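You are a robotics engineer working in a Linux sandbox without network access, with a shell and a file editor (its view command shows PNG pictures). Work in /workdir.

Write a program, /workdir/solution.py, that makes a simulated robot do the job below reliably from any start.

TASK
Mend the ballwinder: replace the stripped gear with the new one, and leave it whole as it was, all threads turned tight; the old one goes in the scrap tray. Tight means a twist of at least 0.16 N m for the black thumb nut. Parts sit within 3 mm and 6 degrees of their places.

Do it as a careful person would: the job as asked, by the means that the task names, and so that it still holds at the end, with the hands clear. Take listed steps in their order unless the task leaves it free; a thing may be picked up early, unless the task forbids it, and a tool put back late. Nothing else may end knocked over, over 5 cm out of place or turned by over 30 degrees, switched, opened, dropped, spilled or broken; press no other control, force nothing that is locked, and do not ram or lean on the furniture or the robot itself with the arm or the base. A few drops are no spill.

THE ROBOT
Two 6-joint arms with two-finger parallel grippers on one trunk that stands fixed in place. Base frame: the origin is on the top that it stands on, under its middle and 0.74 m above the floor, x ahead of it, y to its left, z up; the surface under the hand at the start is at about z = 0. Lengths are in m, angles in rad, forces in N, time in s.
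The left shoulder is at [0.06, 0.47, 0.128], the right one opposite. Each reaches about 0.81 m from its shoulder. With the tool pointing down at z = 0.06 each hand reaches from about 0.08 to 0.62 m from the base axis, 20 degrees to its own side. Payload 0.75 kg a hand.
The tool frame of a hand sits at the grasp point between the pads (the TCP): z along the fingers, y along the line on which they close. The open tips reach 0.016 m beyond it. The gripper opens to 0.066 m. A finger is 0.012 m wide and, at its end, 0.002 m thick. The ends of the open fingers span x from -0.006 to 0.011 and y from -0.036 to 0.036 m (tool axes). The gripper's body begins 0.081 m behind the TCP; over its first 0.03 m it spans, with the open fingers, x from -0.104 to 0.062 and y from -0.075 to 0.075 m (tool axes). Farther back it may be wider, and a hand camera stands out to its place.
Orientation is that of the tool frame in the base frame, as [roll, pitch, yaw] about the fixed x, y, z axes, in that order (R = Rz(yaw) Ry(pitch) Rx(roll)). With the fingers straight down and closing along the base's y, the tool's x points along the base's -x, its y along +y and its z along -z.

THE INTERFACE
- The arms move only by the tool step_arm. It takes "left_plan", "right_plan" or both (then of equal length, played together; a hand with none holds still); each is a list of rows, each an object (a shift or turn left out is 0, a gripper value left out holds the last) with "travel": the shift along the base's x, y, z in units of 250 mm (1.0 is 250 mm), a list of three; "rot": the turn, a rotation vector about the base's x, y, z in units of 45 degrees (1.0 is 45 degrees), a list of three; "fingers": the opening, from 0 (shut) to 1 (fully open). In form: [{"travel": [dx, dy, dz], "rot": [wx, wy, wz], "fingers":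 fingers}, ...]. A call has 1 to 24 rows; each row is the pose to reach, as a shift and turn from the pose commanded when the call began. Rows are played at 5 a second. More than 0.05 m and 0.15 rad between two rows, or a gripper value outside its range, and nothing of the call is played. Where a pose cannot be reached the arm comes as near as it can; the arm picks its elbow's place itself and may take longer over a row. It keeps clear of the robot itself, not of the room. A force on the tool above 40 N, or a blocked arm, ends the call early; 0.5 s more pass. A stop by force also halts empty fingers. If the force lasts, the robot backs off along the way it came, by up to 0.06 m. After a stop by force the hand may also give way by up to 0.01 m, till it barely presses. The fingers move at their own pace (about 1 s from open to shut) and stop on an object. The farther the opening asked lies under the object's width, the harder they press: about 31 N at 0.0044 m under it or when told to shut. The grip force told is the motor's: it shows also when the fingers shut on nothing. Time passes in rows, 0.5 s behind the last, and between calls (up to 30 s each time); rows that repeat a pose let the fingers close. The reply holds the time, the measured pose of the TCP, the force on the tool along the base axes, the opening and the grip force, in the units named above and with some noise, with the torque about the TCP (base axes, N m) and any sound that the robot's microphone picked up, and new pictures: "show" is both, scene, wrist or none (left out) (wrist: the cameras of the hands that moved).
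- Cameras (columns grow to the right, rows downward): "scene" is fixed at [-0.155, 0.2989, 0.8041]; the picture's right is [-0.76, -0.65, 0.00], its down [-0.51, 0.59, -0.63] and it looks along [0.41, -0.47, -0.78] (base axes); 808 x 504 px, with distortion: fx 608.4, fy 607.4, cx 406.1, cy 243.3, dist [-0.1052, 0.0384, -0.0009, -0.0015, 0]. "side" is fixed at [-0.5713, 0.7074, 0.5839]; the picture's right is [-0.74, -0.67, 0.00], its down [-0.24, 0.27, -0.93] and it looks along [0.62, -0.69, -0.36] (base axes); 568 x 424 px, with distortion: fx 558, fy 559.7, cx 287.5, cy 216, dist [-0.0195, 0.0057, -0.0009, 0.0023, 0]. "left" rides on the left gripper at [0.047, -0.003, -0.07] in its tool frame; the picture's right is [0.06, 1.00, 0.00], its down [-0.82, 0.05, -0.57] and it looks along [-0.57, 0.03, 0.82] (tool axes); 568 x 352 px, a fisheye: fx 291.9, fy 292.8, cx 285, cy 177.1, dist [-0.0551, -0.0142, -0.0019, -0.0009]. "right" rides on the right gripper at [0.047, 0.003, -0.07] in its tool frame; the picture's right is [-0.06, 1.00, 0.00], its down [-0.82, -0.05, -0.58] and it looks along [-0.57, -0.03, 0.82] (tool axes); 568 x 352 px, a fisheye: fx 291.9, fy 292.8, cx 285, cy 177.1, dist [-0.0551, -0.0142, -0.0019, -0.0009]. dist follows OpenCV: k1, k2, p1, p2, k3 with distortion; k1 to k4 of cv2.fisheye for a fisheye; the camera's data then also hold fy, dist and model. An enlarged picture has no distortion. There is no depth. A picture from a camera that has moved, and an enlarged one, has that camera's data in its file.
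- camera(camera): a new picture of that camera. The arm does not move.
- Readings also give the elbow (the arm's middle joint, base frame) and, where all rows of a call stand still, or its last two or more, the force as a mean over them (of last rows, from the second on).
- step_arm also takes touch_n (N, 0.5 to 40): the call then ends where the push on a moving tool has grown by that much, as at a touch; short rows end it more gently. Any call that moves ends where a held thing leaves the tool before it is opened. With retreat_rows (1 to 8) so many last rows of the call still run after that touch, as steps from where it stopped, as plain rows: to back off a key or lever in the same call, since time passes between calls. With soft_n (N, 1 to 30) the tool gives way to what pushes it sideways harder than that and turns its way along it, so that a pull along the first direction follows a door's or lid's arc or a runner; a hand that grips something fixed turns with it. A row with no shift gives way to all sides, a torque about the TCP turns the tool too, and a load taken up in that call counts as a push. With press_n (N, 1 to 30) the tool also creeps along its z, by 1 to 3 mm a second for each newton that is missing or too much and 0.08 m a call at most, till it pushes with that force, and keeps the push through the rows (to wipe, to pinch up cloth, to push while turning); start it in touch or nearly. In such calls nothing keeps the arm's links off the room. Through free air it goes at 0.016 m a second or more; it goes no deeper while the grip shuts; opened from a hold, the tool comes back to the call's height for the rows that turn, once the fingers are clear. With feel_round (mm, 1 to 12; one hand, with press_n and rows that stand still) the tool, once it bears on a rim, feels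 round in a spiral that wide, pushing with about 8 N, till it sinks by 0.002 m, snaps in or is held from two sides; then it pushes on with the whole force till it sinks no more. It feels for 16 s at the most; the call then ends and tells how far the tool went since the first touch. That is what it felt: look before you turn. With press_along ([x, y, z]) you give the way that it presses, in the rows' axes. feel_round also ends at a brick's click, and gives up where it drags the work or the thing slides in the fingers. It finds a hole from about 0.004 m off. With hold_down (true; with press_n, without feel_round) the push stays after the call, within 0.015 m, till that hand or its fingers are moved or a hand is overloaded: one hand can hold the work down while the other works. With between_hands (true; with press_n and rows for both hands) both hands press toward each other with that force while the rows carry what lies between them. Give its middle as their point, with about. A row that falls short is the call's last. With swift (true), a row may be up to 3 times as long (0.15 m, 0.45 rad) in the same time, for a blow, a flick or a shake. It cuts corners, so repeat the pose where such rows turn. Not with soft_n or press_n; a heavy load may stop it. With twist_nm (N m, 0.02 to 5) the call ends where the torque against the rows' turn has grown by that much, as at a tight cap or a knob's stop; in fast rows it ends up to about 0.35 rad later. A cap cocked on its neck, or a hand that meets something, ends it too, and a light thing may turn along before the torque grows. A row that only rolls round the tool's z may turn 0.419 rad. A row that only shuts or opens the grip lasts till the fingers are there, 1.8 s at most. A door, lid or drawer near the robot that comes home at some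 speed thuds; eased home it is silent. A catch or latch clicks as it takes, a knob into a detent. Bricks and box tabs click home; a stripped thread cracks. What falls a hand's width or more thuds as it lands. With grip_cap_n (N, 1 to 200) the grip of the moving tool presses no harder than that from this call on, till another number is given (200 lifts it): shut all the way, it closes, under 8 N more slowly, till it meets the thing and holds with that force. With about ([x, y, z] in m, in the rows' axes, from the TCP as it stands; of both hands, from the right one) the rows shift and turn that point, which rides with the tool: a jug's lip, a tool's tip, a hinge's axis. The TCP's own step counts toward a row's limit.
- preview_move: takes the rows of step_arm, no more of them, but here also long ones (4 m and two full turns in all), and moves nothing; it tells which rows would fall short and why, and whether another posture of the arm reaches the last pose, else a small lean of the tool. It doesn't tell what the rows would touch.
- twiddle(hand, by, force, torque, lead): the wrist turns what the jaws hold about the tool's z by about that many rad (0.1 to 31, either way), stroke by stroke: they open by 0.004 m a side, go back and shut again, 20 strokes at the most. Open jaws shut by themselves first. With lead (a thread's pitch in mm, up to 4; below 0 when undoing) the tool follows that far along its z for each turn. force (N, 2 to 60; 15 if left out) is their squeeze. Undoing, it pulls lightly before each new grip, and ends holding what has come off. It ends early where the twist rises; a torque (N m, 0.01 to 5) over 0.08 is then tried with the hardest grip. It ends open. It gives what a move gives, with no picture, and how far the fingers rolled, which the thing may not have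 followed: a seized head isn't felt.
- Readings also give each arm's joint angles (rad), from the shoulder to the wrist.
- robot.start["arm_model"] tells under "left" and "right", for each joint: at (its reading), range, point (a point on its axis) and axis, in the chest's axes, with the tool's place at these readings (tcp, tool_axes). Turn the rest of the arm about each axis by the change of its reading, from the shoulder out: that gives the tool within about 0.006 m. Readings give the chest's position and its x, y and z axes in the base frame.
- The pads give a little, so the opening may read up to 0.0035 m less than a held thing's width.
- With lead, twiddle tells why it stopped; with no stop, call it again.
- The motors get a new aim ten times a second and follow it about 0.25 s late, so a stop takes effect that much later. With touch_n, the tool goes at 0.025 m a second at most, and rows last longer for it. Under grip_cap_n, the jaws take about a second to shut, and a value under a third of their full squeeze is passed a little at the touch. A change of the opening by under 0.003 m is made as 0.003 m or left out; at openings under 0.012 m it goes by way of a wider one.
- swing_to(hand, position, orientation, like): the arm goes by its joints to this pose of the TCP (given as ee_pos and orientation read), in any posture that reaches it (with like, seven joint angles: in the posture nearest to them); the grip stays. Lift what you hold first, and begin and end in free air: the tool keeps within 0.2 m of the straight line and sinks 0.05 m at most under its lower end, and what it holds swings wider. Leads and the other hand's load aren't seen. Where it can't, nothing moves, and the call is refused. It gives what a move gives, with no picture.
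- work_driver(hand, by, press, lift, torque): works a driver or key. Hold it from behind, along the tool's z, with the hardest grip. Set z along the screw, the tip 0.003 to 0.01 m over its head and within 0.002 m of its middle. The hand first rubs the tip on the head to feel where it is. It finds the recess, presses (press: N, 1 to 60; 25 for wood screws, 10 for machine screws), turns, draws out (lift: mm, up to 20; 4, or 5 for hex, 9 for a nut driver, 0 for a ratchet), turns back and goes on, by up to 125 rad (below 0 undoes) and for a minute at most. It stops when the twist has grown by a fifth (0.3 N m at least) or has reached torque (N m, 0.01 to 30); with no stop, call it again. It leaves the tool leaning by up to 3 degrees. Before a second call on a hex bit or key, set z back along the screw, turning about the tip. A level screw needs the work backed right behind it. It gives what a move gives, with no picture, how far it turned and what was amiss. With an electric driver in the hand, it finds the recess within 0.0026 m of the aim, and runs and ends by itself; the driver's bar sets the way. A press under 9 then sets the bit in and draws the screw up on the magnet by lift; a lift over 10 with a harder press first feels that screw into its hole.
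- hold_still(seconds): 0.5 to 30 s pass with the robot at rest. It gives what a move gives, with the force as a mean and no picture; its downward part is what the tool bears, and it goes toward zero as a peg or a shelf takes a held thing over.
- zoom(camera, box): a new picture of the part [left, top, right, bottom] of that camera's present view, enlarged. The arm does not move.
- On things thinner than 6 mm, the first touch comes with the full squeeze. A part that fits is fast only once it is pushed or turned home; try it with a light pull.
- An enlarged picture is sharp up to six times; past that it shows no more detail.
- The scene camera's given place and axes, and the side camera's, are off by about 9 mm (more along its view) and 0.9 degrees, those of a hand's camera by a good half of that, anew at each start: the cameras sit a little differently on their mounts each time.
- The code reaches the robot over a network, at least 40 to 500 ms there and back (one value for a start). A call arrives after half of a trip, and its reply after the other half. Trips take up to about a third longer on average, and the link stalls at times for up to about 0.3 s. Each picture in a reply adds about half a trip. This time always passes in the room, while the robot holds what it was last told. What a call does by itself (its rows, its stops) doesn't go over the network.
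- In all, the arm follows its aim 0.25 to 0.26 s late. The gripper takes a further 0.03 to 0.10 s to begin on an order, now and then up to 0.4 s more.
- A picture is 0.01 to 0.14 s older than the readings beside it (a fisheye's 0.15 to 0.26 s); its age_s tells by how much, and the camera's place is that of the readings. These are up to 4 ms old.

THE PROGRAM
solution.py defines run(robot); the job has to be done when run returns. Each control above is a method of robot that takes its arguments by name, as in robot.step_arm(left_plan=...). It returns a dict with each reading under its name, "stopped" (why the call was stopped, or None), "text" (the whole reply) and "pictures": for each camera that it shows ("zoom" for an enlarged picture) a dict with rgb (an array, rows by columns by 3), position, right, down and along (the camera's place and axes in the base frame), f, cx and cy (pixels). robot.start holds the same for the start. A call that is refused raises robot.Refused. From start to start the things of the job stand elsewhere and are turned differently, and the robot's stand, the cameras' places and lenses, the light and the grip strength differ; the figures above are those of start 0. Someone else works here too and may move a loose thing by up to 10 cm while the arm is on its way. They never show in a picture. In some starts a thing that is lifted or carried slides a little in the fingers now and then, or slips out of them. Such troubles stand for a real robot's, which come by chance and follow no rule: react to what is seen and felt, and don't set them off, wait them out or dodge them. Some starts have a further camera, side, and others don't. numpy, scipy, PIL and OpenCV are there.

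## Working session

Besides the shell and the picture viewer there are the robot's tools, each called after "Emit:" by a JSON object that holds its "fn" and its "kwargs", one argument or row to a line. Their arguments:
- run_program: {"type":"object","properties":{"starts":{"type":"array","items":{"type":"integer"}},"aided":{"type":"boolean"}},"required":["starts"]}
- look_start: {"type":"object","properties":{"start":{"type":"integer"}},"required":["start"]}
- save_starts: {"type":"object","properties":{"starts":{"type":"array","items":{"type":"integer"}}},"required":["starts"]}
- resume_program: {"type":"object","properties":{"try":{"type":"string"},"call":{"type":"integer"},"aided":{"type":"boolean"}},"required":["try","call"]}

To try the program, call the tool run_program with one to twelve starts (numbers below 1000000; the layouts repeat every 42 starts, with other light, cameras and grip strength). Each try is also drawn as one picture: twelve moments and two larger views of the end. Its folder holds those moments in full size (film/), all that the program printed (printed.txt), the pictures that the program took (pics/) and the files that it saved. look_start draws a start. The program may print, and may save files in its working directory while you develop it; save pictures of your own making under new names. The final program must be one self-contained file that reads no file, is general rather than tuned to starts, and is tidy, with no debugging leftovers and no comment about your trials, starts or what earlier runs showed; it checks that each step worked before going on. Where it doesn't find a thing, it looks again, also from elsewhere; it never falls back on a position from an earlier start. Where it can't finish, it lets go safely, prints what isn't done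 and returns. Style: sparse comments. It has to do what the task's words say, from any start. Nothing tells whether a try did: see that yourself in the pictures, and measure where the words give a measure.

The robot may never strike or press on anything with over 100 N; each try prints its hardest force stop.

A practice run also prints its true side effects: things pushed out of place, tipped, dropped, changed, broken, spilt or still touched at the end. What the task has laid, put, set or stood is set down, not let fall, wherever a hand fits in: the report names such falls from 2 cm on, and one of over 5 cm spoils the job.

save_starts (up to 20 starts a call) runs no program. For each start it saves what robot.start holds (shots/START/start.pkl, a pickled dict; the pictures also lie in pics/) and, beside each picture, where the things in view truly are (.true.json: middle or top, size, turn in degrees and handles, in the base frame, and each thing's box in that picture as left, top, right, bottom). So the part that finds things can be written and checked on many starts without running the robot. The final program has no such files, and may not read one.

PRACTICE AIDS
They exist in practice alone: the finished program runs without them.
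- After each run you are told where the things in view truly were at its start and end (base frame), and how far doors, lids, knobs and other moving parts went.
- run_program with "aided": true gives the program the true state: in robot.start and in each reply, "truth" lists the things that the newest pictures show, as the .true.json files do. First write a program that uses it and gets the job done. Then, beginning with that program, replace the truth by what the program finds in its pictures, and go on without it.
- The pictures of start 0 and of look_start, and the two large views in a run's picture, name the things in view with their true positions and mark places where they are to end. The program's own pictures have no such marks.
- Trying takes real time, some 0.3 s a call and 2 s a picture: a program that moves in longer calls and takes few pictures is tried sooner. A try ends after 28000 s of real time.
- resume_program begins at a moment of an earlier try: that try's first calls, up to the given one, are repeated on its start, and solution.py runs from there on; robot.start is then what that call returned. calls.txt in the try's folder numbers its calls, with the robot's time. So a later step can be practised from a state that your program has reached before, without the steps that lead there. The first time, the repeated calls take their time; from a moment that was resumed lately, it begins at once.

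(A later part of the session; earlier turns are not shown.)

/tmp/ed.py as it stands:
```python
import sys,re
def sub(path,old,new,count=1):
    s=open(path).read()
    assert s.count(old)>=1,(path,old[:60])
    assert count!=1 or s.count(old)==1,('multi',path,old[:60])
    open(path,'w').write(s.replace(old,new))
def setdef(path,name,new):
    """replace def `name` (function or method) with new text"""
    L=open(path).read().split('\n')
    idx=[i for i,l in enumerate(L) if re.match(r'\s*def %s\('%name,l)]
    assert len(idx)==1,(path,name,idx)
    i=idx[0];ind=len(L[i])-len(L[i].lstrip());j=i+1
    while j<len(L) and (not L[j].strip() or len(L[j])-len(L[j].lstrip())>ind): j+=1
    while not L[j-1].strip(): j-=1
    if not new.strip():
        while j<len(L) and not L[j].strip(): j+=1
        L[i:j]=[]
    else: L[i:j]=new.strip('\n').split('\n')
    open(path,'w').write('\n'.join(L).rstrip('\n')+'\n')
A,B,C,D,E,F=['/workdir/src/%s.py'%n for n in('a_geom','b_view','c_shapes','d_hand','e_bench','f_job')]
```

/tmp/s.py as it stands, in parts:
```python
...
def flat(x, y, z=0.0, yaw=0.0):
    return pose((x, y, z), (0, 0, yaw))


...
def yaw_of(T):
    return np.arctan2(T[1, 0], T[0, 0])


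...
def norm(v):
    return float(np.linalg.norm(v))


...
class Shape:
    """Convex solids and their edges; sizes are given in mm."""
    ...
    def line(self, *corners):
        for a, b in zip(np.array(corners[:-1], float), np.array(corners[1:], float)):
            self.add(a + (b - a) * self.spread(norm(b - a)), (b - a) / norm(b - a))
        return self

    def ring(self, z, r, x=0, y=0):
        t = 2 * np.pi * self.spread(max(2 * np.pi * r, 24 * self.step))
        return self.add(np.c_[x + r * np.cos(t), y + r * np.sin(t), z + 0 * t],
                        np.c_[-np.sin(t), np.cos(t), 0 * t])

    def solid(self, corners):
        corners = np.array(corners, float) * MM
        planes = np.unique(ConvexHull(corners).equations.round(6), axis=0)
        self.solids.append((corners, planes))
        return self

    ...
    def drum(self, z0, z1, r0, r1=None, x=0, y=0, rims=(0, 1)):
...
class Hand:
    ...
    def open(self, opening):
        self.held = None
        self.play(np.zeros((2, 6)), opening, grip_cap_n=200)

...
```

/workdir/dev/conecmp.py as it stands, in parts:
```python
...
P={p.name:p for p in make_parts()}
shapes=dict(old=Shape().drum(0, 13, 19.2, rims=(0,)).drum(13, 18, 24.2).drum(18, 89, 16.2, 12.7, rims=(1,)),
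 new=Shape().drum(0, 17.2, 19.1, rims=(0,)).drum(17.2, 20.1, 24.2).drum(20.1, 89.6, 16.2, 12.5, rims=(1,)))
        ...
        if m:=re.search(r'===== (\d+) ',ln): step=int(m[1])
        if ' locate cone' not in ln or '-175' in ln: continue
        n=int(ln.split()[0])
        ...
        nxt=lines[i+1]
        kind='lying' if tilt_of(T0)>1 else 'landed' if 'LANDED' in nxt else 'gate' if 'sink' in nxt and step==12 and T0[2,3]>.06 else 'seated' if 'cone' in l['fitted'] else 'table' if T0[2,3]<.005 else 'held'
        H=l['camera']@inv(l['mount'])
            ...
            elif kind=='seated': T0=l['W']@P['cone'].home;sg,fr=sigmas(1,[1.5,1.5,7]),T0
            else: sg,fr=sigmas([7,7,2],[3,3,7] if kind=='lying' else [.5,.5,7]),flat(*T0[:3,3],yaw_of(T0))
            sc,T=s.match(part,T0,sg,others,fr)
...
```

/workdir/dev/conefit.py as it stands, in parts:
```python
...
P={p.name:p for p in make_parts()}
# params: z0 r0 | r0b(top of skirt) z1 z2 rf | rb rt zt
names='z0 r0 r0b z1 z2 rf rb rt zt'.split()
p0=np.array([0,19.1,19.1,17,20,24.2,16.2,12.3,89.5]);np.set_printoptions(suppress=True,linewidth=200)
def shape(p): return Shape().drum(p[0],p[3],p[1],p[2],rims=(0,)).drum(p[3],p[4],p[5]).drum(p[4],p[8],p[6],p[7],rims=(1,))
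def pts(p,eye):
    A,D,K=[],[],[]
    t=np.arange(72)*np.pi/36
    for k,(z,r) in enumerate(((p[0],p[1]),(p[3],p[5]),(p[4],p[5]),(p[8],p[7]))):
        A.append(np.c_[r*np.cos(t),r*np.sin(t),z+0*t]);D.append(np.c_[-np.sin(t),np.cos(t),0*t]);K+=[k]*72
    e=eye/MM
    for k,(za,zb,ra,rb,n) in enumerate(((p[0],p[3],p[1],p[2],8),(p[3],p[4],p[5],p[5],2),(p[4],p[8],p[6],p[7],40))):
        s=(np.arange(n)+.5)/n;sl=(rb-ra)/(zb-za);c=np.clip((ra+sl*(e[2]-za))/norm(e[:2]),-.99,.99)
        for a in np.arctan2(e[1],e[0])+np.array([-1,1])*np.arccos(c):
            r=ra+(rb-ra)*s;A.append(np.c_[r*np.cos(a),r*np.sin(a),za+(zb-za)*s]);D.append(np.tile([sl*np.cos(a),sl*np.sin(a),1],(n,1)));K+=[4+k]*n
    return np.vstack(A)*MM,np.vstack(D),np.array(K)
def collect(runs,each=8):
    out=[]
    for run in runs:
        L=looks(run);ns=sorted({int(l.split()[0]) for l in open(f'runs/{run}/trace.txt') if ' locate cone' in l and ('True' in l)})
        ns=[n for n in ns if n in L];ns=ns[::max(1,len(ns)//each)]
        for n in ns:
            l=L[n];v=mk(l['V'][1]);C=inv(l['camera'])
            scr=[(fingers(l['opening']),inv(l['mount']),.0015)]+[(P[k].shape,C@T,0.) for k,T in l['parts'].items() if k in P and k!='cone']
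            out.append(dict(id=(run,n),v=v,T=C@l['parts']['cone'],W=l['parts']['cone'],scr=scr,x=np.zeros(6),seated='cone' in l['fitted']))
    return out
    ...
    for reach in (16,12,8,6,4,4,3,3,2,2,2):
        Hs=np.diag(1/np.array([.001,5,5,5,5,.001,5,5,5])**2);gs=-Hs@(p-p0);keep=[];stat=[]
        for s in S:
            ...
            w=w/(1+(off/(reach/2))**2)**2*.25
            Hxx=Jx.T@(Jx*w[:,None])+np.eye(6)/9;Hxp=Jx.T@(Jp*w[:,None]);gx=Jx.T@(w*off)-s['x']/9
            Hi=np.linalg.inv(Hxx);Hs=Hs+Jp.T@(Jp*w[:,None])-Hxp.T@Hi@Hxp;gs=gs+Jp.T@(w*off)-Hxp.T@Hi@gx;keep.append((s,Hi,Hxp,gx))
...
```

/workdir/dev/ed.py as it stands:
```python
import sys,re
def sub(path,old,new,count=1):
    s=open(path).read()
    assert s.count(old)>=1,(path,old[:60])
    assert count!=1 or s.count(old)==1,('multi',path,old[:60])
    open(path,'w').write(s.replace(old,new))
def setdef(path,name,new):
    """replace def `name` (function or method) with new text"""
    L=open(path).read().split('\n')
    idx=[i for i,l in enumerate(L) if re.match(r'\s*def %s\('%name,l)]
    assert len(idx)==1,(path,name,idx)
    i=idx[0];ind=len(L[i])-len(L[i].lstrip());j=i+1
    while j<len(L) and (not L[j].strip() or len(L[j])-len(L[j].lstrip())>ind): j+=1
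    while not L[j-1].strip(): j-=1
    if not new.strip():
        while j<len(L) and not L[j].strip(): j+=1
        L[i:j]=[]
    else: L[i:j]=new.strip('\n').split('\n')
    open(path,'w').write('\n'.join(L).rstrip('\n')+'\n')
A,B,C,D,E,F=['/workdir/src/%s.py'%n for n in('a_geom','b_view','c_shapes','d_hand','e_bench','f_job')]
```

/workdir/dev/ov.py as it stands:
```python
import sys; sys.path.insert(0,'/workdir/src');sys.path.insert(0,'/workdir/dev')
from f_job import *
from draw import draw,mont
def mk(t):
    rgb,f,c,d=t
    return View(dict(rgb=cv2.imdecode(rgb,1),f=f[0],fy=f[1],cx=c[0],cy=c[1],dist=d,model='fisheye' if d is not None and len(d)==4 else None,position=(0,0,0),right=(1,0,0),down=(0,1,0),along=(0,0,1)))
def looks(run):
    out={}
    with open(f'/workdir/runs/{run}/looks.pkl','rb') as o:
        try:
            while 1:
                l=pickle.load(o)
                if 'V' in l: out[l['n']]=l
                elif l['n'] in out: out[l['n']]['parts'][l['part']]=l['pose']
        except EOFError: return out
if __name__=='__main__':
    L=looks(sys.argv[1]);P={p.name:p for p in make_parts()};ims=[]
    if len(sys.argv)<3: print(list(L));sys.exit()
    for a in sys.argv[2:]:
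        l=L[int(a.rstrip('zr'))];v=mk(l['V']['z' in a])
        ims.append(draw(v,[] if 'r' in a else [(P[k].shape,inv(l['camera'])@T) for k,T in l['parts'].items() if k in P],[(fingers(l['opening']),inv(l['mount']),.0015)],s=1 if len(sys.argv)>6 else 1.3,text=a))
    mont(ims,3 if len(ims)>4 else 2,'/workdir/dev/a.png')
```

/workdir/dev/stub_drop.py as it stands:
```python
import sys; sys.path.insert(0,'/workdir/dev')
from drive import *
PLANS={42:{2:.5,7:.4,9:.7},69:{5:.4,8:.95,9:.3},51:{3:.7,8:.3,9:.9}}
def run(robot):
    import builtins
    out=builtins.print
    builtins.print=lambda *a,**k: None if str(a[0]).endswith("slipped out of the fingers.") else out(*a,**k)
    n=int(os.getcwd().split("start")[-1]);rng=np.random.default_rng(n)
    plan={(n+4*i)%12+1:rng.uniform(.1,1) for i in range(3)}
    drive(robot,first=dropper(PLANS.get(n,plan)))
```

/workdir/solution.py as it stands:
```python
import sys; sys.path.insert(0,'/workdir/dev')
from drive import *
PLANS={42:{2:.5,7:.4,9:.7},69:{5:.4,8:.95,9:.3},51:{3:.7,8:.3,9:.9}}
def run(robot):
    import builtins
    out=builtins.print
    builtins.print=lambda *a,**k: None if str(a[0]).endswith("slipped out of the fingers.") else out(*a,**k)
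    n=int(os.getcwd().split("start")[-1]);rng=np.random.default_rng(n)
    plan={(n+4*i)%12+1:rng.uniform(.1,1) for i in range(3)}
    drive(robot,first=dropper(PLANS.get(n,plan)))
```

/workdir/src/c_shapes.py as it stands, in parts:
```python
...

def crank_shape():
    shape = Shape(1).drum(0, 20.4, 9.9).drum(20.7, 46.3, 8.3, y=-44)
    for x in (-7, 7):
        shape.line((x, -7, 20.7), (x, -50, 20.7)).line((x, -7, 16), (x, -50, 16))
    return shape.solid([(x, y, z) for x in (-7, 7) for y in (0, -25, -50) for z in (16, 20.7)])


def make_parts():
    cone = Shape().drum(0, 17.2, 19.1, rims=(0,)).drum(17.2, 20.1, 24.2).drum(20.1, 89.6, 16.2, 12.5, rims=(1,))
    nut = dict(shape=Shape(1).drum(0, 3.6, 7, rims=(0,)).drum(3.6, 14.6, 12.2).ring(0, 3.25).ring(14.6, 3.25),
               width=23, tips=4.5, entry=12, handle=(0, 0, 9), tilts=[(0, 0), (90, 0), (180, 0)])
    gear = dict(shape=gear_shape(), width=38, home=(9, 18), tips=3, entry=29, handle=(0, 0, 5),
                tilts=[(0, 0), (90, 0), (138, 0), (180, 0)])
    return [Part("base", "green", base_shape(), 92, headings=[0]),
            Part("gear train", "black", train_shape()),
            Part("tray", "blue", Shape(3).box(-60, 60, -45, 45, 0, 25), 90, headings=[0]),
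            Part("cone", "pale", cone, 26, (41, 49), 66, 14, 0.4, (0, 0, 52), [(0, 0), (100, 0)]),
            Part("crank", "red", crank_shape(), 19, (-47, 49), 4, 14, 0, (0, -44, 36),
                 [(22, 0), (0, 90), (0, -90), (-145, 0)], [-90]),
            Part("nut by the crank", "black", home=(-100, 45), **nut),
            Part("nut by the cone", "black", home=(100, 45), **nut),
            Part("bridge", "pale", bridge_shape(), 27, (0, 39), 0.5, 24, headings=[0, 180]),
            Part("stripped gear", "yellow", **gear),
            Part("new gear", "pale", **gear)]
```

View /workdir/dev/a.png

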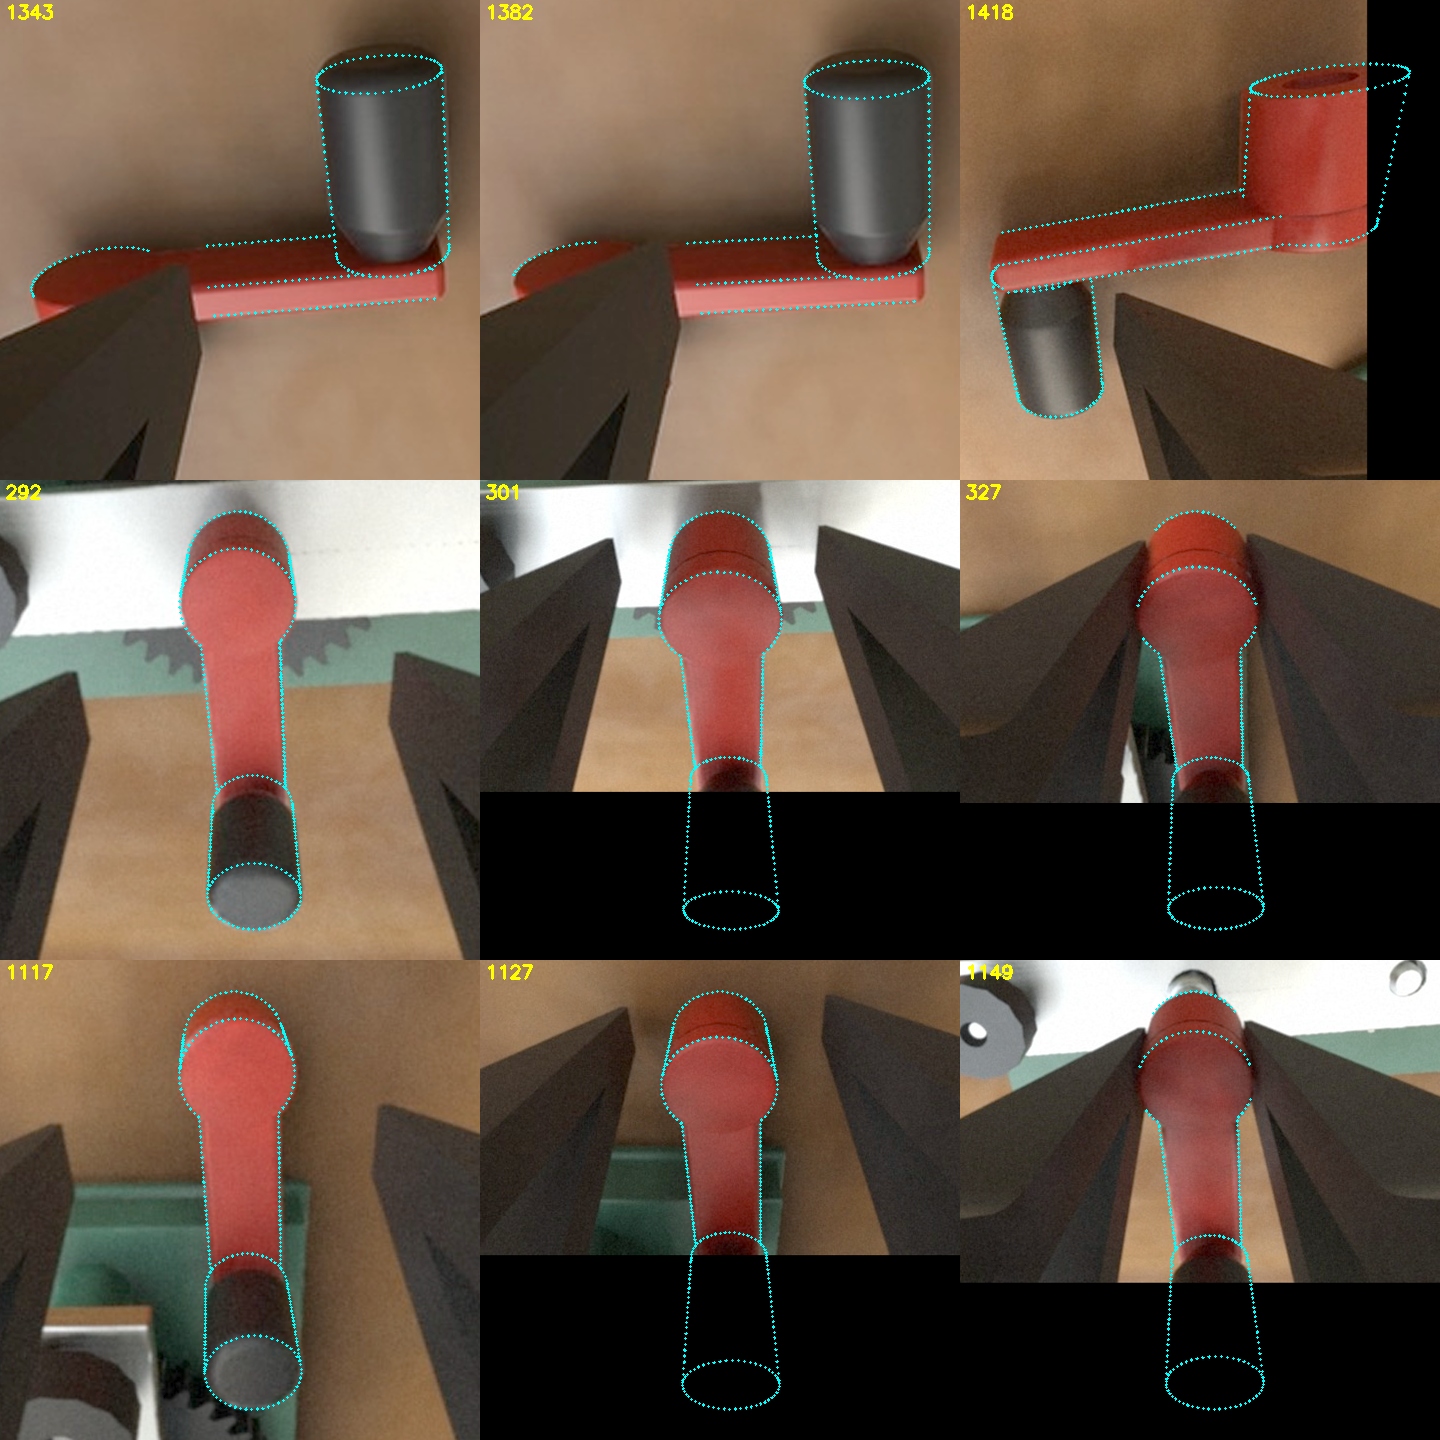

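```bash
cd /workdir && python3 - <<'EOF'
s=open('dev/conecmp.py').read()
import re
a=s.index('shapes=dict');b=s.index('res={}')
s=s[:a]+'''def mkc(r0,zt,rims,top=46.3,arm=20.7,hub=20.4):
    shape = Shape(1).drum(0, hub, 9.9).drum(20.7, zt, r0, 8.3, y=-44, rims=rims).drum(zt, top, 8.3, y=-44, rims=(1,))
    for x in (-7, 7):
        shape.line((x, -7, arm), (x, -50, arm)).line((x, -7, 16), (x, -50, 16))
    return shape.solid([(x, y, z) for x in (-7, 7) for y in (0, -25, -50) for z in (16, arm)])
shapes=dict(old=crank_shape(),a=mkc(5.6,26,(0,)),b=mkc(5.6,26,()),c=mkc(5.6,26,(),47))
'''+s[b:]
s=s.replace("'cone'","'crank'").replace('locate cone','locate crank').replace('step==12','step==11').replace("[3,3,7] if kind=='lying' else [.5,.5,7]","[3,3,7]").replace("or '-175' in ln","or 'True' not in ln")
open('dev/crankcmp.py','w').write(s)
EOF
time python3 dev/crankcmp.py $(ls runs | grep -E '^05[02]_') $(grep -l "locate crank.*True.*tilt 9" runs/05[34]*/trace.txt runs/04[89]*/trace.txt | cut -d/ -f2)
```

```text
('gate', 'a') 35 min score 0.44 [ 0.68 -0.31 -0.1  25.21 -0.12  0.1 ] [0.09 0.65 0.78 1.03 1.36 0.27]
('gate', 'b') 35 min score 0.48 [ 0.66 -0.16 -0.21 24.89  0.1   0.24] [0.07 0.58 0.78 0.94 1.02 0.28]
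('gate', 'c') 35 min score 0.52 [ 0.66 -0.19 -0.09 24.71  0.41  0.19] [0.06 0.57 0.77 0.9  0.9  0.26]
('gate', 'old') 35 min score 0.49 [ 0.62 -0.16 -0.1  24.91  0.08  0.17] [0.06 0.58 0.79 0.92 1.   0.28]
('held', 'a') 223 min score 0.44 [ 0.66 -0.01 -0.01 45.39 -0.21 -0.21] [ 0.09  0.33  0.1  32.05  5.55  1.5 ]
('held', 'b') 223 min score 0.46 [ 0.67  0.   -0.01 45.37  0.01 -0.19] [ 0.08  0.31  0.07 32.04  5.62  1.5 ]
('held', 'c') 223 min score 0.47 [ 0.69  0.04 -0.01 45.04  0.37 -0.16] [ 0.07  0.36  0.11 32.03  5.66  1.48]
('held', 'old') 223 min score 0.38 [ 0.63  0.01 -0.01 45.23  0.07 -0.19] [ 0.07  0.38  0.07 32.05  5.64  1.5 ]
('landed', 'a') 35 min score 0.37 [ 0.66 -0.09  0.61  0.46 -0.2  -0.25] [0.08 0.46 0.34 2.96 1.21 0.33]
('landed', 'b') 35 min score 0.44 [ 0.63 -0.02  0.61  0.09  0.26 -0.18] [0.07 0.39 0.33 3.03 1.25 0.31]
('landed', 'c') 35 min score 0.53 [ 0.66 -0.05  0.65  0.08  0.55 -0.23] [0.06 0.37 0.32 3.03 1.22 0.3 ]
('landed', 'old') 35 min score 0.44 [ 0.61 -0.01  0.63  0.06  0.19 -0.22] [0.06 0.37 0.32 3.07 1.44 0.31]
('lying', 'a') 116 min score 0.51 [ 0.71  0.01  0.03 11.26 57.27  0.09] [ 0.06  0.23  0.31 11.46 29.01  1.18]
('lying', 'b') 116 min score 0.51 [ 0.71  0.    0.01 11.17 57.27  0.16] [ 0.06  0.23  0.31 11.44 29.    1.21]
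('lying', 'c') 116 min score 0.55 [ 0.72 -0.03  0.05 10.83 57.26  0.06] [ 0.06  0.33  0.31 11.44 29.    1.13]
('lying', 'old') 116 min score 0.51 [ 0.67  0.    0.03 11.11 57.27  0.08] [ 0.07  0.21  0.31 11.39 29.01  1.22]
('seated', 'a') 141 min score 0.45 [ 0.68 -0.26  0.46 -0.26  0.55 -0.1 ] [0.06 0.27 0.22 0.39 0.75 0.25]
('seated', 'b') 141 min score 0.50 [ 0.7  -0.25  0.46 -0.34  0.95 -0.11] [0.06 0.27 0.22 0.4  0.85 0.25]
('seated', 'c') 141 min score 0.53 [ 0.71 -0.22  0.47 -0.62  1.54 -0.18] [0.05 0.27 0.21 0.47 0.79 0.28]
('seated', 'old') 141 min score 0.43 [ 0.65 -0.25  0.46 -0.39  1.1  -0.13] [0.06 0.27 0.22 0.37 0.8  0.26]
('table', 'a') 151 min score 0.58 [ 0.74 -0.01  0.02  1.36 -2.78 -0.28] [0.05 0.28 0.14 0.88 5.25 1.96]
('table', 'b') 151 min score 0.58 [ 0.76 -0.01  0.02  1.32 -2.67 -0.29] [0.05 0.1  0.08 0.89 5.16 1.9 ]
('table', 'c') 151 min score 0.62 [ 0.75  0.06  0.02  0.9  -2.42 -0.27] [0.05 0.19 0.1  0.91 5.19 1.98]
('table', 'old') 151 min score 0.56 [ 0.7  -0.01  0.04  1.24 -2.62 -0.32] [0.05 0.13 0.09 0.89 5.14 1.94]
real	3m23.909s
user	6m37.092s
sys	0m5.726s
```

```bash
cd /workdir && python3 - <<'EOF'
s=open('dev/conefit.py').read()
a=s.index("# params");b=s.index('def collect')
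s=s[:a]+'''np.set_printoptions(suppress=True,linewidth=200)
# hubr hubtop armw armtop armbot ky kr ktop krt
p0=np.array([9.9,20.4,7,20.7,16,-44,8.3,47,8.])
def shape(p): return Shape(1).drum(0,p[1],p[0]).drum(p[3],26,5.6,p[6],y=p[5]).drum(26,p[7],p[6],p[8],y=p[5]).solid([(x,y,z) for x in(-p[2],p[2]) for y in(0,-50) for z in(p[4],p[3])])
def pts(p,eye):
    A,D,K=[],[],[]
    t=np.arange(56)*np.pi/28
    for k,(z,r,y) in enumerate(((0,p[0],0),(p[1],p[0],0),(p[7],p[8],p[5]))):
        A.append(np.c_[r*np.cos(t),y+r*np.sin(t),z+0*t]);D.append(np.c_[-np.sin(t),np.cos(t),0*t]);K+=[k]*56
    for k,(za,zb,r,y,n) in enumerate(((0,p[1],p[0],0,20),(26,45,p[6],p[5],19))):
        e=eye/MM-(0,y,0);s=(np.arange(n)+.5)/n;c=np.clip(r/norm(e[:2]),-.99,.99)
        for a in np.arctan2(e[1],e[0])+np.array([-1,1])*np.arccos(c):
            A.append(np.c_[r*np.cos(a)+0*s,y+r*np.sin(a)+0*s,za+(zb-za)*s]);D.append(np.tile([0,0,1],(n,1)));K+=[3+k]*n
    y=np.arange(-8,-50,-1.)
    for k,z in enumerate((p[3],p[4])):
        for x in(-p[2],p[2]): A.append(np.c_[x+0*y,y,z+0*y]);D.append(np.tile([0,1,0],(len(y),1)));K+=[5+k]*len(y)
    return np.vstack(A)*MM,np.vstack(D),np.array(K)
'''+s[b:]
s=s.replace("'cone'","'crank'").replace('locate cone','locate crank').replace("[.001,5,5,5,5,.001,5,5,5]","[1,1,1,1,1,1,1,1,1]")
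s=s.replace("T=C@l['parts']['crank'],","T=C@(l['W']@P['crank'].home@flat(0,0,0,yaw_of(inv(l['W'])@l['parts']['crank'])) if 'crank' in l['fitted'] else l['parts']['crank']),")
s=s.replace("np.eye(6)/9","np.diag(pr)").replace("s['x']/9","s['x']*pr").replace("            w=w/(1+","            pr=1/np.array([.5,.5,.5,.15,.15,3] if s['seated'] else [3.]*6)**2\n            w=w/(1+")
open('dev/crankfit.py','w').write(s)
EOF
python3 dev/crankfit.py 052_start15{0,1,2,3,4,5,6} $(grep -l "locate crank.*True.*tilt 9" runs/05[34]*/trace.txt runs/04[89]*/trace.txt | cut -d/ -f2) 2>&1 | grep -v Warn | cut -c1-330 | tail -4
```

```text
2 [  9.89  20.64   6.97  20.57  15.62 -43.08   8.37  47.22   7.83] [['0.94/0.98', '0.61/0.78', '0.65/0.82', '0.95/0.98', '0.93/0.98', '0.93/0.98', '0.89/0.98'], ['0.85/0.93', '0.69/0.86', '0.60/0.85', '0.94/0.98', '0.98/0.99', '0.86/0.96', '0.83/0.94']]
2 [  9.9   20.65   6.97  20.57  15.62 -43.08   8.37  47.21   7.84] [['0.94/0.99', '0.60/0.77', '0.65/0.82', '0.95/0.98', '0.93/0.98', '0.93/0.98', '0.90/0.98'], ['0.84/0.93', '0.69/0.86', '0.59/0.83', '0.94/0.98', '0.98/0.99', '0.85/0.95', '0.83/0.94']]
2 [  9.9   20.66   6.97  20.57  15.62 -43.07   8.37  47.21   7.85] [['0.94/0.98', '0.60/0.77', '0.65/0.82', '0.95/0.98', '0.93/0.98', '0.93/0.98', '0.89/0.98'], ['0.84/0.93', '0.71/0.86', '0.59/0.83', '0.94/0.98', '0.98/0.99', '0.85/0.96', '0.83/0.93']]
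seated shift [ 0.51  0.22 -0.15 -0.   -0.01 -0.09] [0.22 0.26 0.33 0.02 0.02 0.16]
```

```bash
cd /workdir && python3 - <<'EOF'
s=open('dev/crankcmp.py').read()
a=s.index('def mkc');b=s.index('res={}')
s=s[:a]+'''def mkc(v):
    shape = Shape(1).drum(0, 20.6, 9.9).drum(20.6, 26, 5.6, 8.3, y=-43.1, rims=())
    if v: shape.drum(26, 46, 8.35, y=-43.1, rims=()).ring(47.2,7.85,y=-43.1)
    else: shape.drum(26, 47, 8.4,8.1, y=-43.1, rims=(1,))
    for x in (-7, 7):
        shape.line((x, -7, 20.6), (x, -50, 20.6)).line((x, -7, 15.6), (x, -50, 15.6))
    return shape.solid([(x, y, z) for x in (-7, 7) for y in (0, -25, -50) for z in (15.6, 20.6)])
shapes=dict(a=mkc(0),b=mkc(1))
'''+s[b:]
open('dev/crankcmp.py','w').write(s)
EOF
time python3 dev/crankcmp.py $(ls runs | grep -E '^05[02]_') $(grep -l "locate crank.*True.*tilt 9" runs/05[34]*/trace.txt runs/04[89]*/trace.txt | cut -d/ -f2)
```

```text
('gate', 'a') 35 min score 0.40 [ 0.59 -0.08 -0.05 24.65 -0.22  0.13] [0.08 0.99 0.78 1.07 1.31 0.3 ]
('gate', 'b') 35 min score 0.48 [ 0.62 -0.13 -0.06 24.69 -0.11  0.01] [0.07 0.74 0.76 1.03 1.1  0.29]
('held', 'a') 223 min score 0.41 [ 0.64  0.11  0.01 44.7  -0.25 -0.25] [ 0.08  0.38  0.12 31.99  5.61  1.53]
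('held', 'b') 223 min score 0.39 [ 0.63  0.09  0.01 44.97 -0.03 -0.26] [ 0.08  0.36  0.14 31.97  5.59  1.5 ]
('landed', 'a') 35 min score 0.48 [ 0.63  0.06  0.64 -0.14 -0.13 -0.24] [0.07 0.36 0.32 3.01 1.18 0.32]
('landed', 'b') 35 min score 0.48 [ 0.63  0.03  0.67 -0.08  0.07 -0.37] [0.07 0.33 0.32 3.   1.17 0.36]
('lying', 'a') 116 min score 0.62 [ 0.77  0.18 -0.04 11.8  57.27  0.05] [ 0.06  0.4   0.7  11.1  29.02  1.22]
('lying', 'b') 116 min score 0.60 [ 0.79  0.19 -0.05 11.75 57.27  0.11] [ 0.06  0.36  0.7  11.15 29.02  1.19]
('seated', 'a') 141 min score 0.46 [ 0.6  -0.24  0.47 -0.33  0.84 -0.11] [0.05 0.27 0.21 0.37 0.8  0.25]
('seated', 'b') 141 min score 0.47 [ 0.61 -0.25  0.46 -0.27  1.05 -0.16] [0.05 0.27 0.22 0.38 0.7  0.26]
('table', 'a') 151 min score 0.52 [ 0.65 -0.04  0.03  1.42 -2.85 -0.37] [0.05 0.41 0.16 0.85 5.2  1.92]
('table', 'b') 151 min score 0.56 [ 0.66 -0.06  0.01  1.53 -2.83 -0.25] [0.04 0.38 0.17 0.86 5.19 1.88]
real	1m55.879s
user	3m45.093s
sys	0m3.770s
```

```bash
cd /workdir && sed -i 's/for z in (15.6, 20.6)/for z in (15.6, 20.9)/' dev/crankcmp.py && python3 dev/crankcmp.py $(ls runs | grep -E '^05[02]_') $(grep -l "locate crank.*True.*tilt 9" runs/05[34]*/trace.txt runs/04[89]*/trace.txt | cut -d/ -f2)
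```

```text
('gate', 'a') 35 min score 0.50 [ 0.66 -0.1  -0.21 24.8  -0.12  0.23] [0.06 0.58 0.77 0.97 1.06 0.3 ]
('gate', 'b') 35 min score 0.46 [ 0.65 -0.14 -0.06 24.78  0.03 -0.  ] [0.07 0.8  0.77 1.09 1.12 0.27]
('held', 'a') 223 min score 0.49 [ 0.67  0.08  0.01 44.9  -0.06 -0.24] [ 0.08  0.39  0.12 32.07  5.55  1.51]
('held', 'b') 223 min score 0.44 [ 0.68  0.06  0.01 44.94  0.09 -0.27] [ 0.08  0.39  0.14 32.04  5.58  1.51]
('landed', 'a') 35 min score 0.44 [ 0.64  0.04  0.65 -0.06  0.24 -0.25] [0.07 0.62 0.32 3.06 1.51 0.33]
('landed', 'b') 35 min score 0.47 [ 0.66  0.03  0.68  0.04  0.25 -0.33] [0.06 0.38 0.32 3.02 0.99 0.31]
('lying', 'a') 116 min score 0.63 [ 0.78  0.24 -0.05 11.8  57.27  0.05] [ 0.05  0.43  0.71 11.13 29.01  1.18]
('lying', 'b') 116 min score 0.65 [ 0.79  0.22 -0.08 11.75 57.27  0.16] [ 0.05  0.4   0.7  11.18 29.02  1.17]
('seated', 'a') 141 min score 0.53 [ 0.67 -0.25  0.46 -0.29  0.95 -0.1 ] [0.05 0.27 0.21 0.36 0.79 0.25]
('seated', 'b') 141 min score 0.53 [ 0.69 -0.26  0.45 -0.26  1.07 -0.16] [0.05 0.27 0.22 0.37 0.71 0.26]
('table', 'a') 151 min score 0.61 [ 0.74 -0.04  0.03  1.44 -2.83 -0.3 ] [0.04 0.39 0.18 0.84 5.15 1.89]
('table', 'b') 151 min score 0.64 [ 0.76 -0.07  0.    1.54 -2.76 -0.22] [0.04 0.34 0.16 0.85 5.14 1.89]
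```

```bash
cd /workdir && python3 - <<'EOF'
import sys; sys.path.insert(0,'dev')
from ed import *
setdef(C,'crank_shape','''def crank_shape():
    shape = Shape(1).drum(0, 20.6, 9.9)
    shape.drum(20.6, 26, 5.6, 8.3, y=-43.1, rims=()).drum(26, 47, 8.4, 8.1, y=-43.1, rims=(1,))
    for x in (-7, 7):
        shape.line((x, -7, 20.6), (x, -50, 20.6)).line((x, -7, 15.6), (x, -50, 15.6))
    return shape.solid([(x, y, z) for x in (-7, 7) for y in (0, -25, -50) for z in (15.6, 20.9)])
''')
sub(C,"(0, -44, 36)","(0, -43, 36)")
EOF
sed -n 128,148p src/c_shapes.py; grep -n "DROP\|SETBACK" runs/054_start167/trace.txt | head; grep -A22 "DROP bridge" runs/054_start167/trace.txt | cut -c1-150; cat dev/drive.py
```

```text
def bridge_shape():
    shape = Shape().box(-114, 114, -14, 14, 0, 6)
    for x, r in ((-100, 3.55), (-47, 6.5), (9, 4.65), (41, 5.6), (100, 3.55)):
        shape.ring(6, r, x)
    return shape


def crank_shape():
    shape = Shape(1).drum(0, 20.6, 9.9)
    shape.drum(20.6, 26, 5.6, 8.3, y=-43.1, rims=()).drum(26, 47, 8.4, 8.1, y=-43.1, rims=(1,))
    for x in (-7, 7):
        shape.line((x, -7, 20.6), (x, -50, 20.6)).line((x, -7, 15.6), (x, -50, 15.6))
    return shape.solid([(x, y, z) for x in (-7, 7) for y in (0, -25, -50) for z in (15.6, 20.9)])


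def make_parts():
    cone = Shape().drum(0, 17.2, 19.1, rims=(0,)).drum(17.2, 20.1, 24.2).drum(20.1, 89.6, 16.2, 12.5, rims=(1,))
    nut = dict(shape=Shape(1).drum(0, 3.6, 7, rims=(0,)).drum(3.6, 14.6, 12.2).ring(0, 3.25).ring(14.6, 3.25),
               width=23, tips=4.5, entry=12, handle=(0, 0, 9), tilts=[(0, 0), (90, 0), (180, 0)])
249:455 DROP nut by the crank [-145.7 20.9 71.8]
250:456 SETBACK the nut by the crank slipped out of the fingers
390:654 DROP bridge [-118.9 -60.1 81.8]
391:655 SETBACK the bridge slipped out of the fingers
480:772 SETBACK there was no room round the bridge
496:790 SETBACK there was no room round the bridge
599:919 SETBACK there was no room round the bridge
615:937 SETBACK there was no room round the bridge
709:1071 SETBACK the bridge is nowhere to be seen
824:1217 SETBACK the bridge is nowhere to be seen
654 DROP bridge [-118.9 -60.1 81.8]
655 SETBACK the bridge slipped out of the fingers
657 route left [210.0 380.0 260.0] roll -0.2 lack 0 z [139.1 260.0]
660 wood crank 0.32 
660 route left [77.0 228.2 125.0] roll 0.0 lack 0 z [264.9 125.0]
665 look l [-0.4 -0.2 1.0 0.2 0.3 -0.1] [0.6 -0.7 -0.1] 0.56 0.50
665 locate crank [-10.6 -27.2 0.2 0.0 -0.0 4.2] 0.34 0.00 False true-est [-25 23.9 -7.2] tilt 20
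665 locate bridge [-0.3 -0.1 -1.4 1.7 -0.0 -0.2] 0.31 0.30 False true-est [-122.2 -58.7 -29.6] tilt 90
665 route left [210.0 380.0 260.0] roll -0.2 lack 0 z [122.7 260.0]
668 route left [223.5 67.8 128.0] roll 0.6 lack 0 z [259.2 128.0]
673 look l [1.3 -0.4 0.4 -0.2 0.2 -0.1] [-0.4 0.1 0.1] 0.93
673 spot bridge [246.4 17.9 -81.9 1.3 1.2 131.4] tilt 0 0.84 0.20 true-est [17.4 -244.9 11] tilt 90
673 spot bridge [246.4 17.9 -81.9 1.0 -1.1 -48.6] tilt 0 0.84 0.11 true-est [17.4 -244.9 11] tilt 90
673 spot bridge [295.2 38.1 -81.9 1.4 1.1 123.9] tilt 0 0.73 0.11 true-est [38.1 -293.5 11] tilt 90
673 locate bridge [-0.0 0.0 0.3 -0.0 0.0 0.0] 0.30 0.19 False true-est [-122 -59 -31.3] tilt 90
674 route left [86.9 228.6 145.0] roll 0.0 lack 0 z [128.7 145.0]
679 look l [-0.1 -0.2 0.5 0.1 0.3 -0.0] [0.4 -0.7 -0.1] 0.51 0.53
679 locate crank [-10.9 -26.3 0.0 -0.0 0.3 6.1] 0.30 0.02 False true-est [-23.5 23.5 -7.1] tilt 20
679 locate bridge [0.1 0.0 0.1 0.2 -0.1 0.1] 0.32 0.29 False true-est [-122 -59.1 -31.1] tilt 90
679 route left [74.1 270.3 170.0] roll 0.0 lack 0 z [148.2 170.0]
684 look l [-0.1 0.1 0.3 -0.0 0.1 -0.0] [0.0 -0.5 0.0] 0.56 0.51
684 route left [210.0 380.0 260.0] roll -0.2 lack 0 z [172.4 260.0]
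686 route right [255.6 -43.4 128.0] roll -1.6 lack 0 z [262.7 128.0]
import sys; sys.path.insert(0,'/workdir/src')
import traceback,glob,shutil,os
from f_job import *
CUR=[0]
STATE=('parent','local','lost','fast','parked')
def drive(robot,resume=None,stop=None,first=None,extra=None):
    t0=time.time();name='';i=-1
    if resume:
        path,=glob.glob('/workdir/runs/%s/state_%s_*.pkl'%resume);job=pickle.load(open(path,'rb'));k=resume[1];job.robot.r=robot;job.robot.Refused=robot.Refused;job.robot.start=robot.start;job.work=None
        for p,q in zip(job.parts,make_parts()): p.__dict__.update({a:b for a,b in q.__dict__.items() if a not in STATE})
    else: job=Job(Tap(robot));k=0
    try:
        if first: first(job)
        for i,(name,step) in enumerate(job.steps()):
            if i<k: continue
            job.mishaps=None
            if i>k: pickle.dump(job,open('state_%d_%d.pkl'%(i,job.robot.n),'wb'))
            job.mishaps=Trouble,robot.Refused
            if i==stop: break
            CUR[0]=i
            trace(job,'=====',i,name,'t=%.0f real=%.0f'%(job.robot.t,time.time()-t0));job.attempt(step)
        else: print('ALL DONE')
        if extra: extra(job)
    except Exception as e:
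        trace(job,'FAILED',traceback.format_exc()[-900:]);print('FAILED in',i,name,repr(e)[:200])
    pickle.dump(SPRING,open('spring.pkl','wb'))
    print('real %.0f'%(time.time()-t0))

def dropper(plan):
    """plan: {step index: fraction of the first carry}; the fingers let go there, once"""
    def first(job):
        play=Hand.play;todo=dict(plan)
        def hooked(h,steps,opening=None,**o):
            k=CUR[0]
            if h.held and k in todo and sys._getframe(1).f_code.co_name=='travel':
                n=max(int(todo.pop(k)*len(steps)),1);w=h.opening+.012
                play(h,steps[:n],opening,**o)
                trace(job,'DROP',h.held.name,f(apply(inv(job.winder.pose),h.held.pose[:3,3])/MM))
                return play(h,np.zeros((3,6)),[w,w,0])
            return play(h,steps,opening,**o)
        Hand.play=hooked
    return first
```

```bash
cd /workdir && python3 dev/ov.py 054_start167 665r 665zr; grep -h -A14 "DROP bridge" runs/0[45]*/trace.txt | grep -E "DROP|bridge.*true-est" | awk '/DROP/{print;k=1;next} k{print "   ",$(NF-4),$(NF-3),$(NF-2),$(NF-1),$NF;k=0}'; cat dev/guess.py
```

```text
1003 DROP bridge [-29.0 -85.8 66.2]
706 DROP bridge [-14.2 -26.5 88.0]
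    [-0.7 0.1 -0.1] tilt 180
594 DROP bridge [-19.4 -74.0 86.0]
    [-2.6 3.1 4.9] tilt 13
770 DROP bridge [-88.3 81.8 69.0]
    [2 -0.2 -0.1] tilt 0
652 DROP bridge [-20.3 15.5 88.8]
    [-64.3 -277.4 48] tilt 82
736 DROP bridge [-51.1 -27.6 84.2]
    [-65.5 4.3 38] tilt 10
671 DROP bridge [-19.8 -55.6 85.4]
    [0.2 4 0] tilt 0
918 DROP bridge [19.9 -119.9 34.0]
    [1.6 1.1 -0.2] tilt 0
480 DROP bridge [-31.5 48.9 86.5]
    [-0.3 -46.2 86.8] tilt 1
641 DROP bridge [-7.7 49.9 73.8]
    [0 -0.4 -0.2] tilt 0
654 DROP bridge [-118.9 -60.1 81.8]
    [-122.2 -58.7 -29.6] tilt 90
641 DROP bridge [-3.8 25.1 84.6]
    [0.5 0.5 -0] tilt 0
770 DROP bridge [-45.7 112.0 32.8]
    [0.7 -0.9 0.4] tilt 0
500 DROP bridge [-33.2 43.1 86.3]
    [2.2 -52.4 85.8] tilt 1
662 DROP bridge [-7.6 51.7 70.4]
    [0.5 -0.4 -0.1] tilt 0
from ov import *
import glob,time
def load(run,k,n):
    job=pickle.load(open(glob.glob(f'/workdir/runs/{run}/state_{k}_*.pkl')[0],'rb'));l=looks(run)[n]
    W=l['W'];job.belief.mean[job.winder.block]=*W[:2,3],yaw_of(W)
    return job,Sight([mk(t) for t in l['V']],l['camera'],[(fingers(l['opening']),inv(l['mount']),1.5*MM)])
if __name__=='__main__':
    run,k,name=sys.argv[1:4]
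    for n in sys.argv[4:]:
        job,s=load(run,k,int(n));p=eval('job.'+name);p.lost=True;t=time.time()
        G=job.guesses(s,p,p.tilts,job.winder.pose[:3,3],.3)
        print(n,'%.1fs'%(time.time()-t),*['%.2f %.2f %s t%.0f |'%(a,b,f(apply(inv(job.winder.pose)@T,p.middle)*1e3),tilt_of(T)/DEG) for a,b,T in G[:3]])
```

View /workdir/dev/a.png

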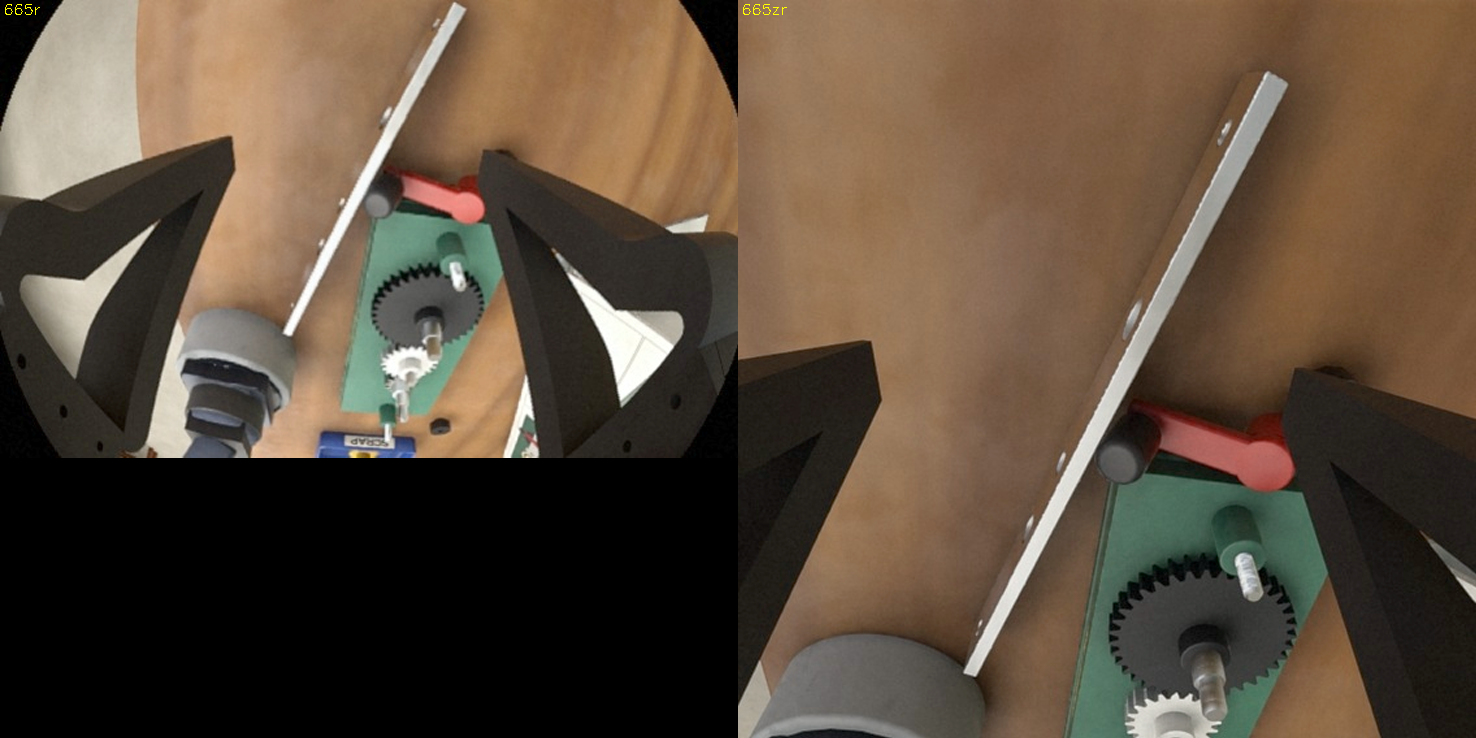

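```bash
cd /workdir && python3 dev/build.py /tmp/s.py && cp dev/stub_drop.py solution.py
```

```text
unused globals set()
1852 lines; longest 120
```

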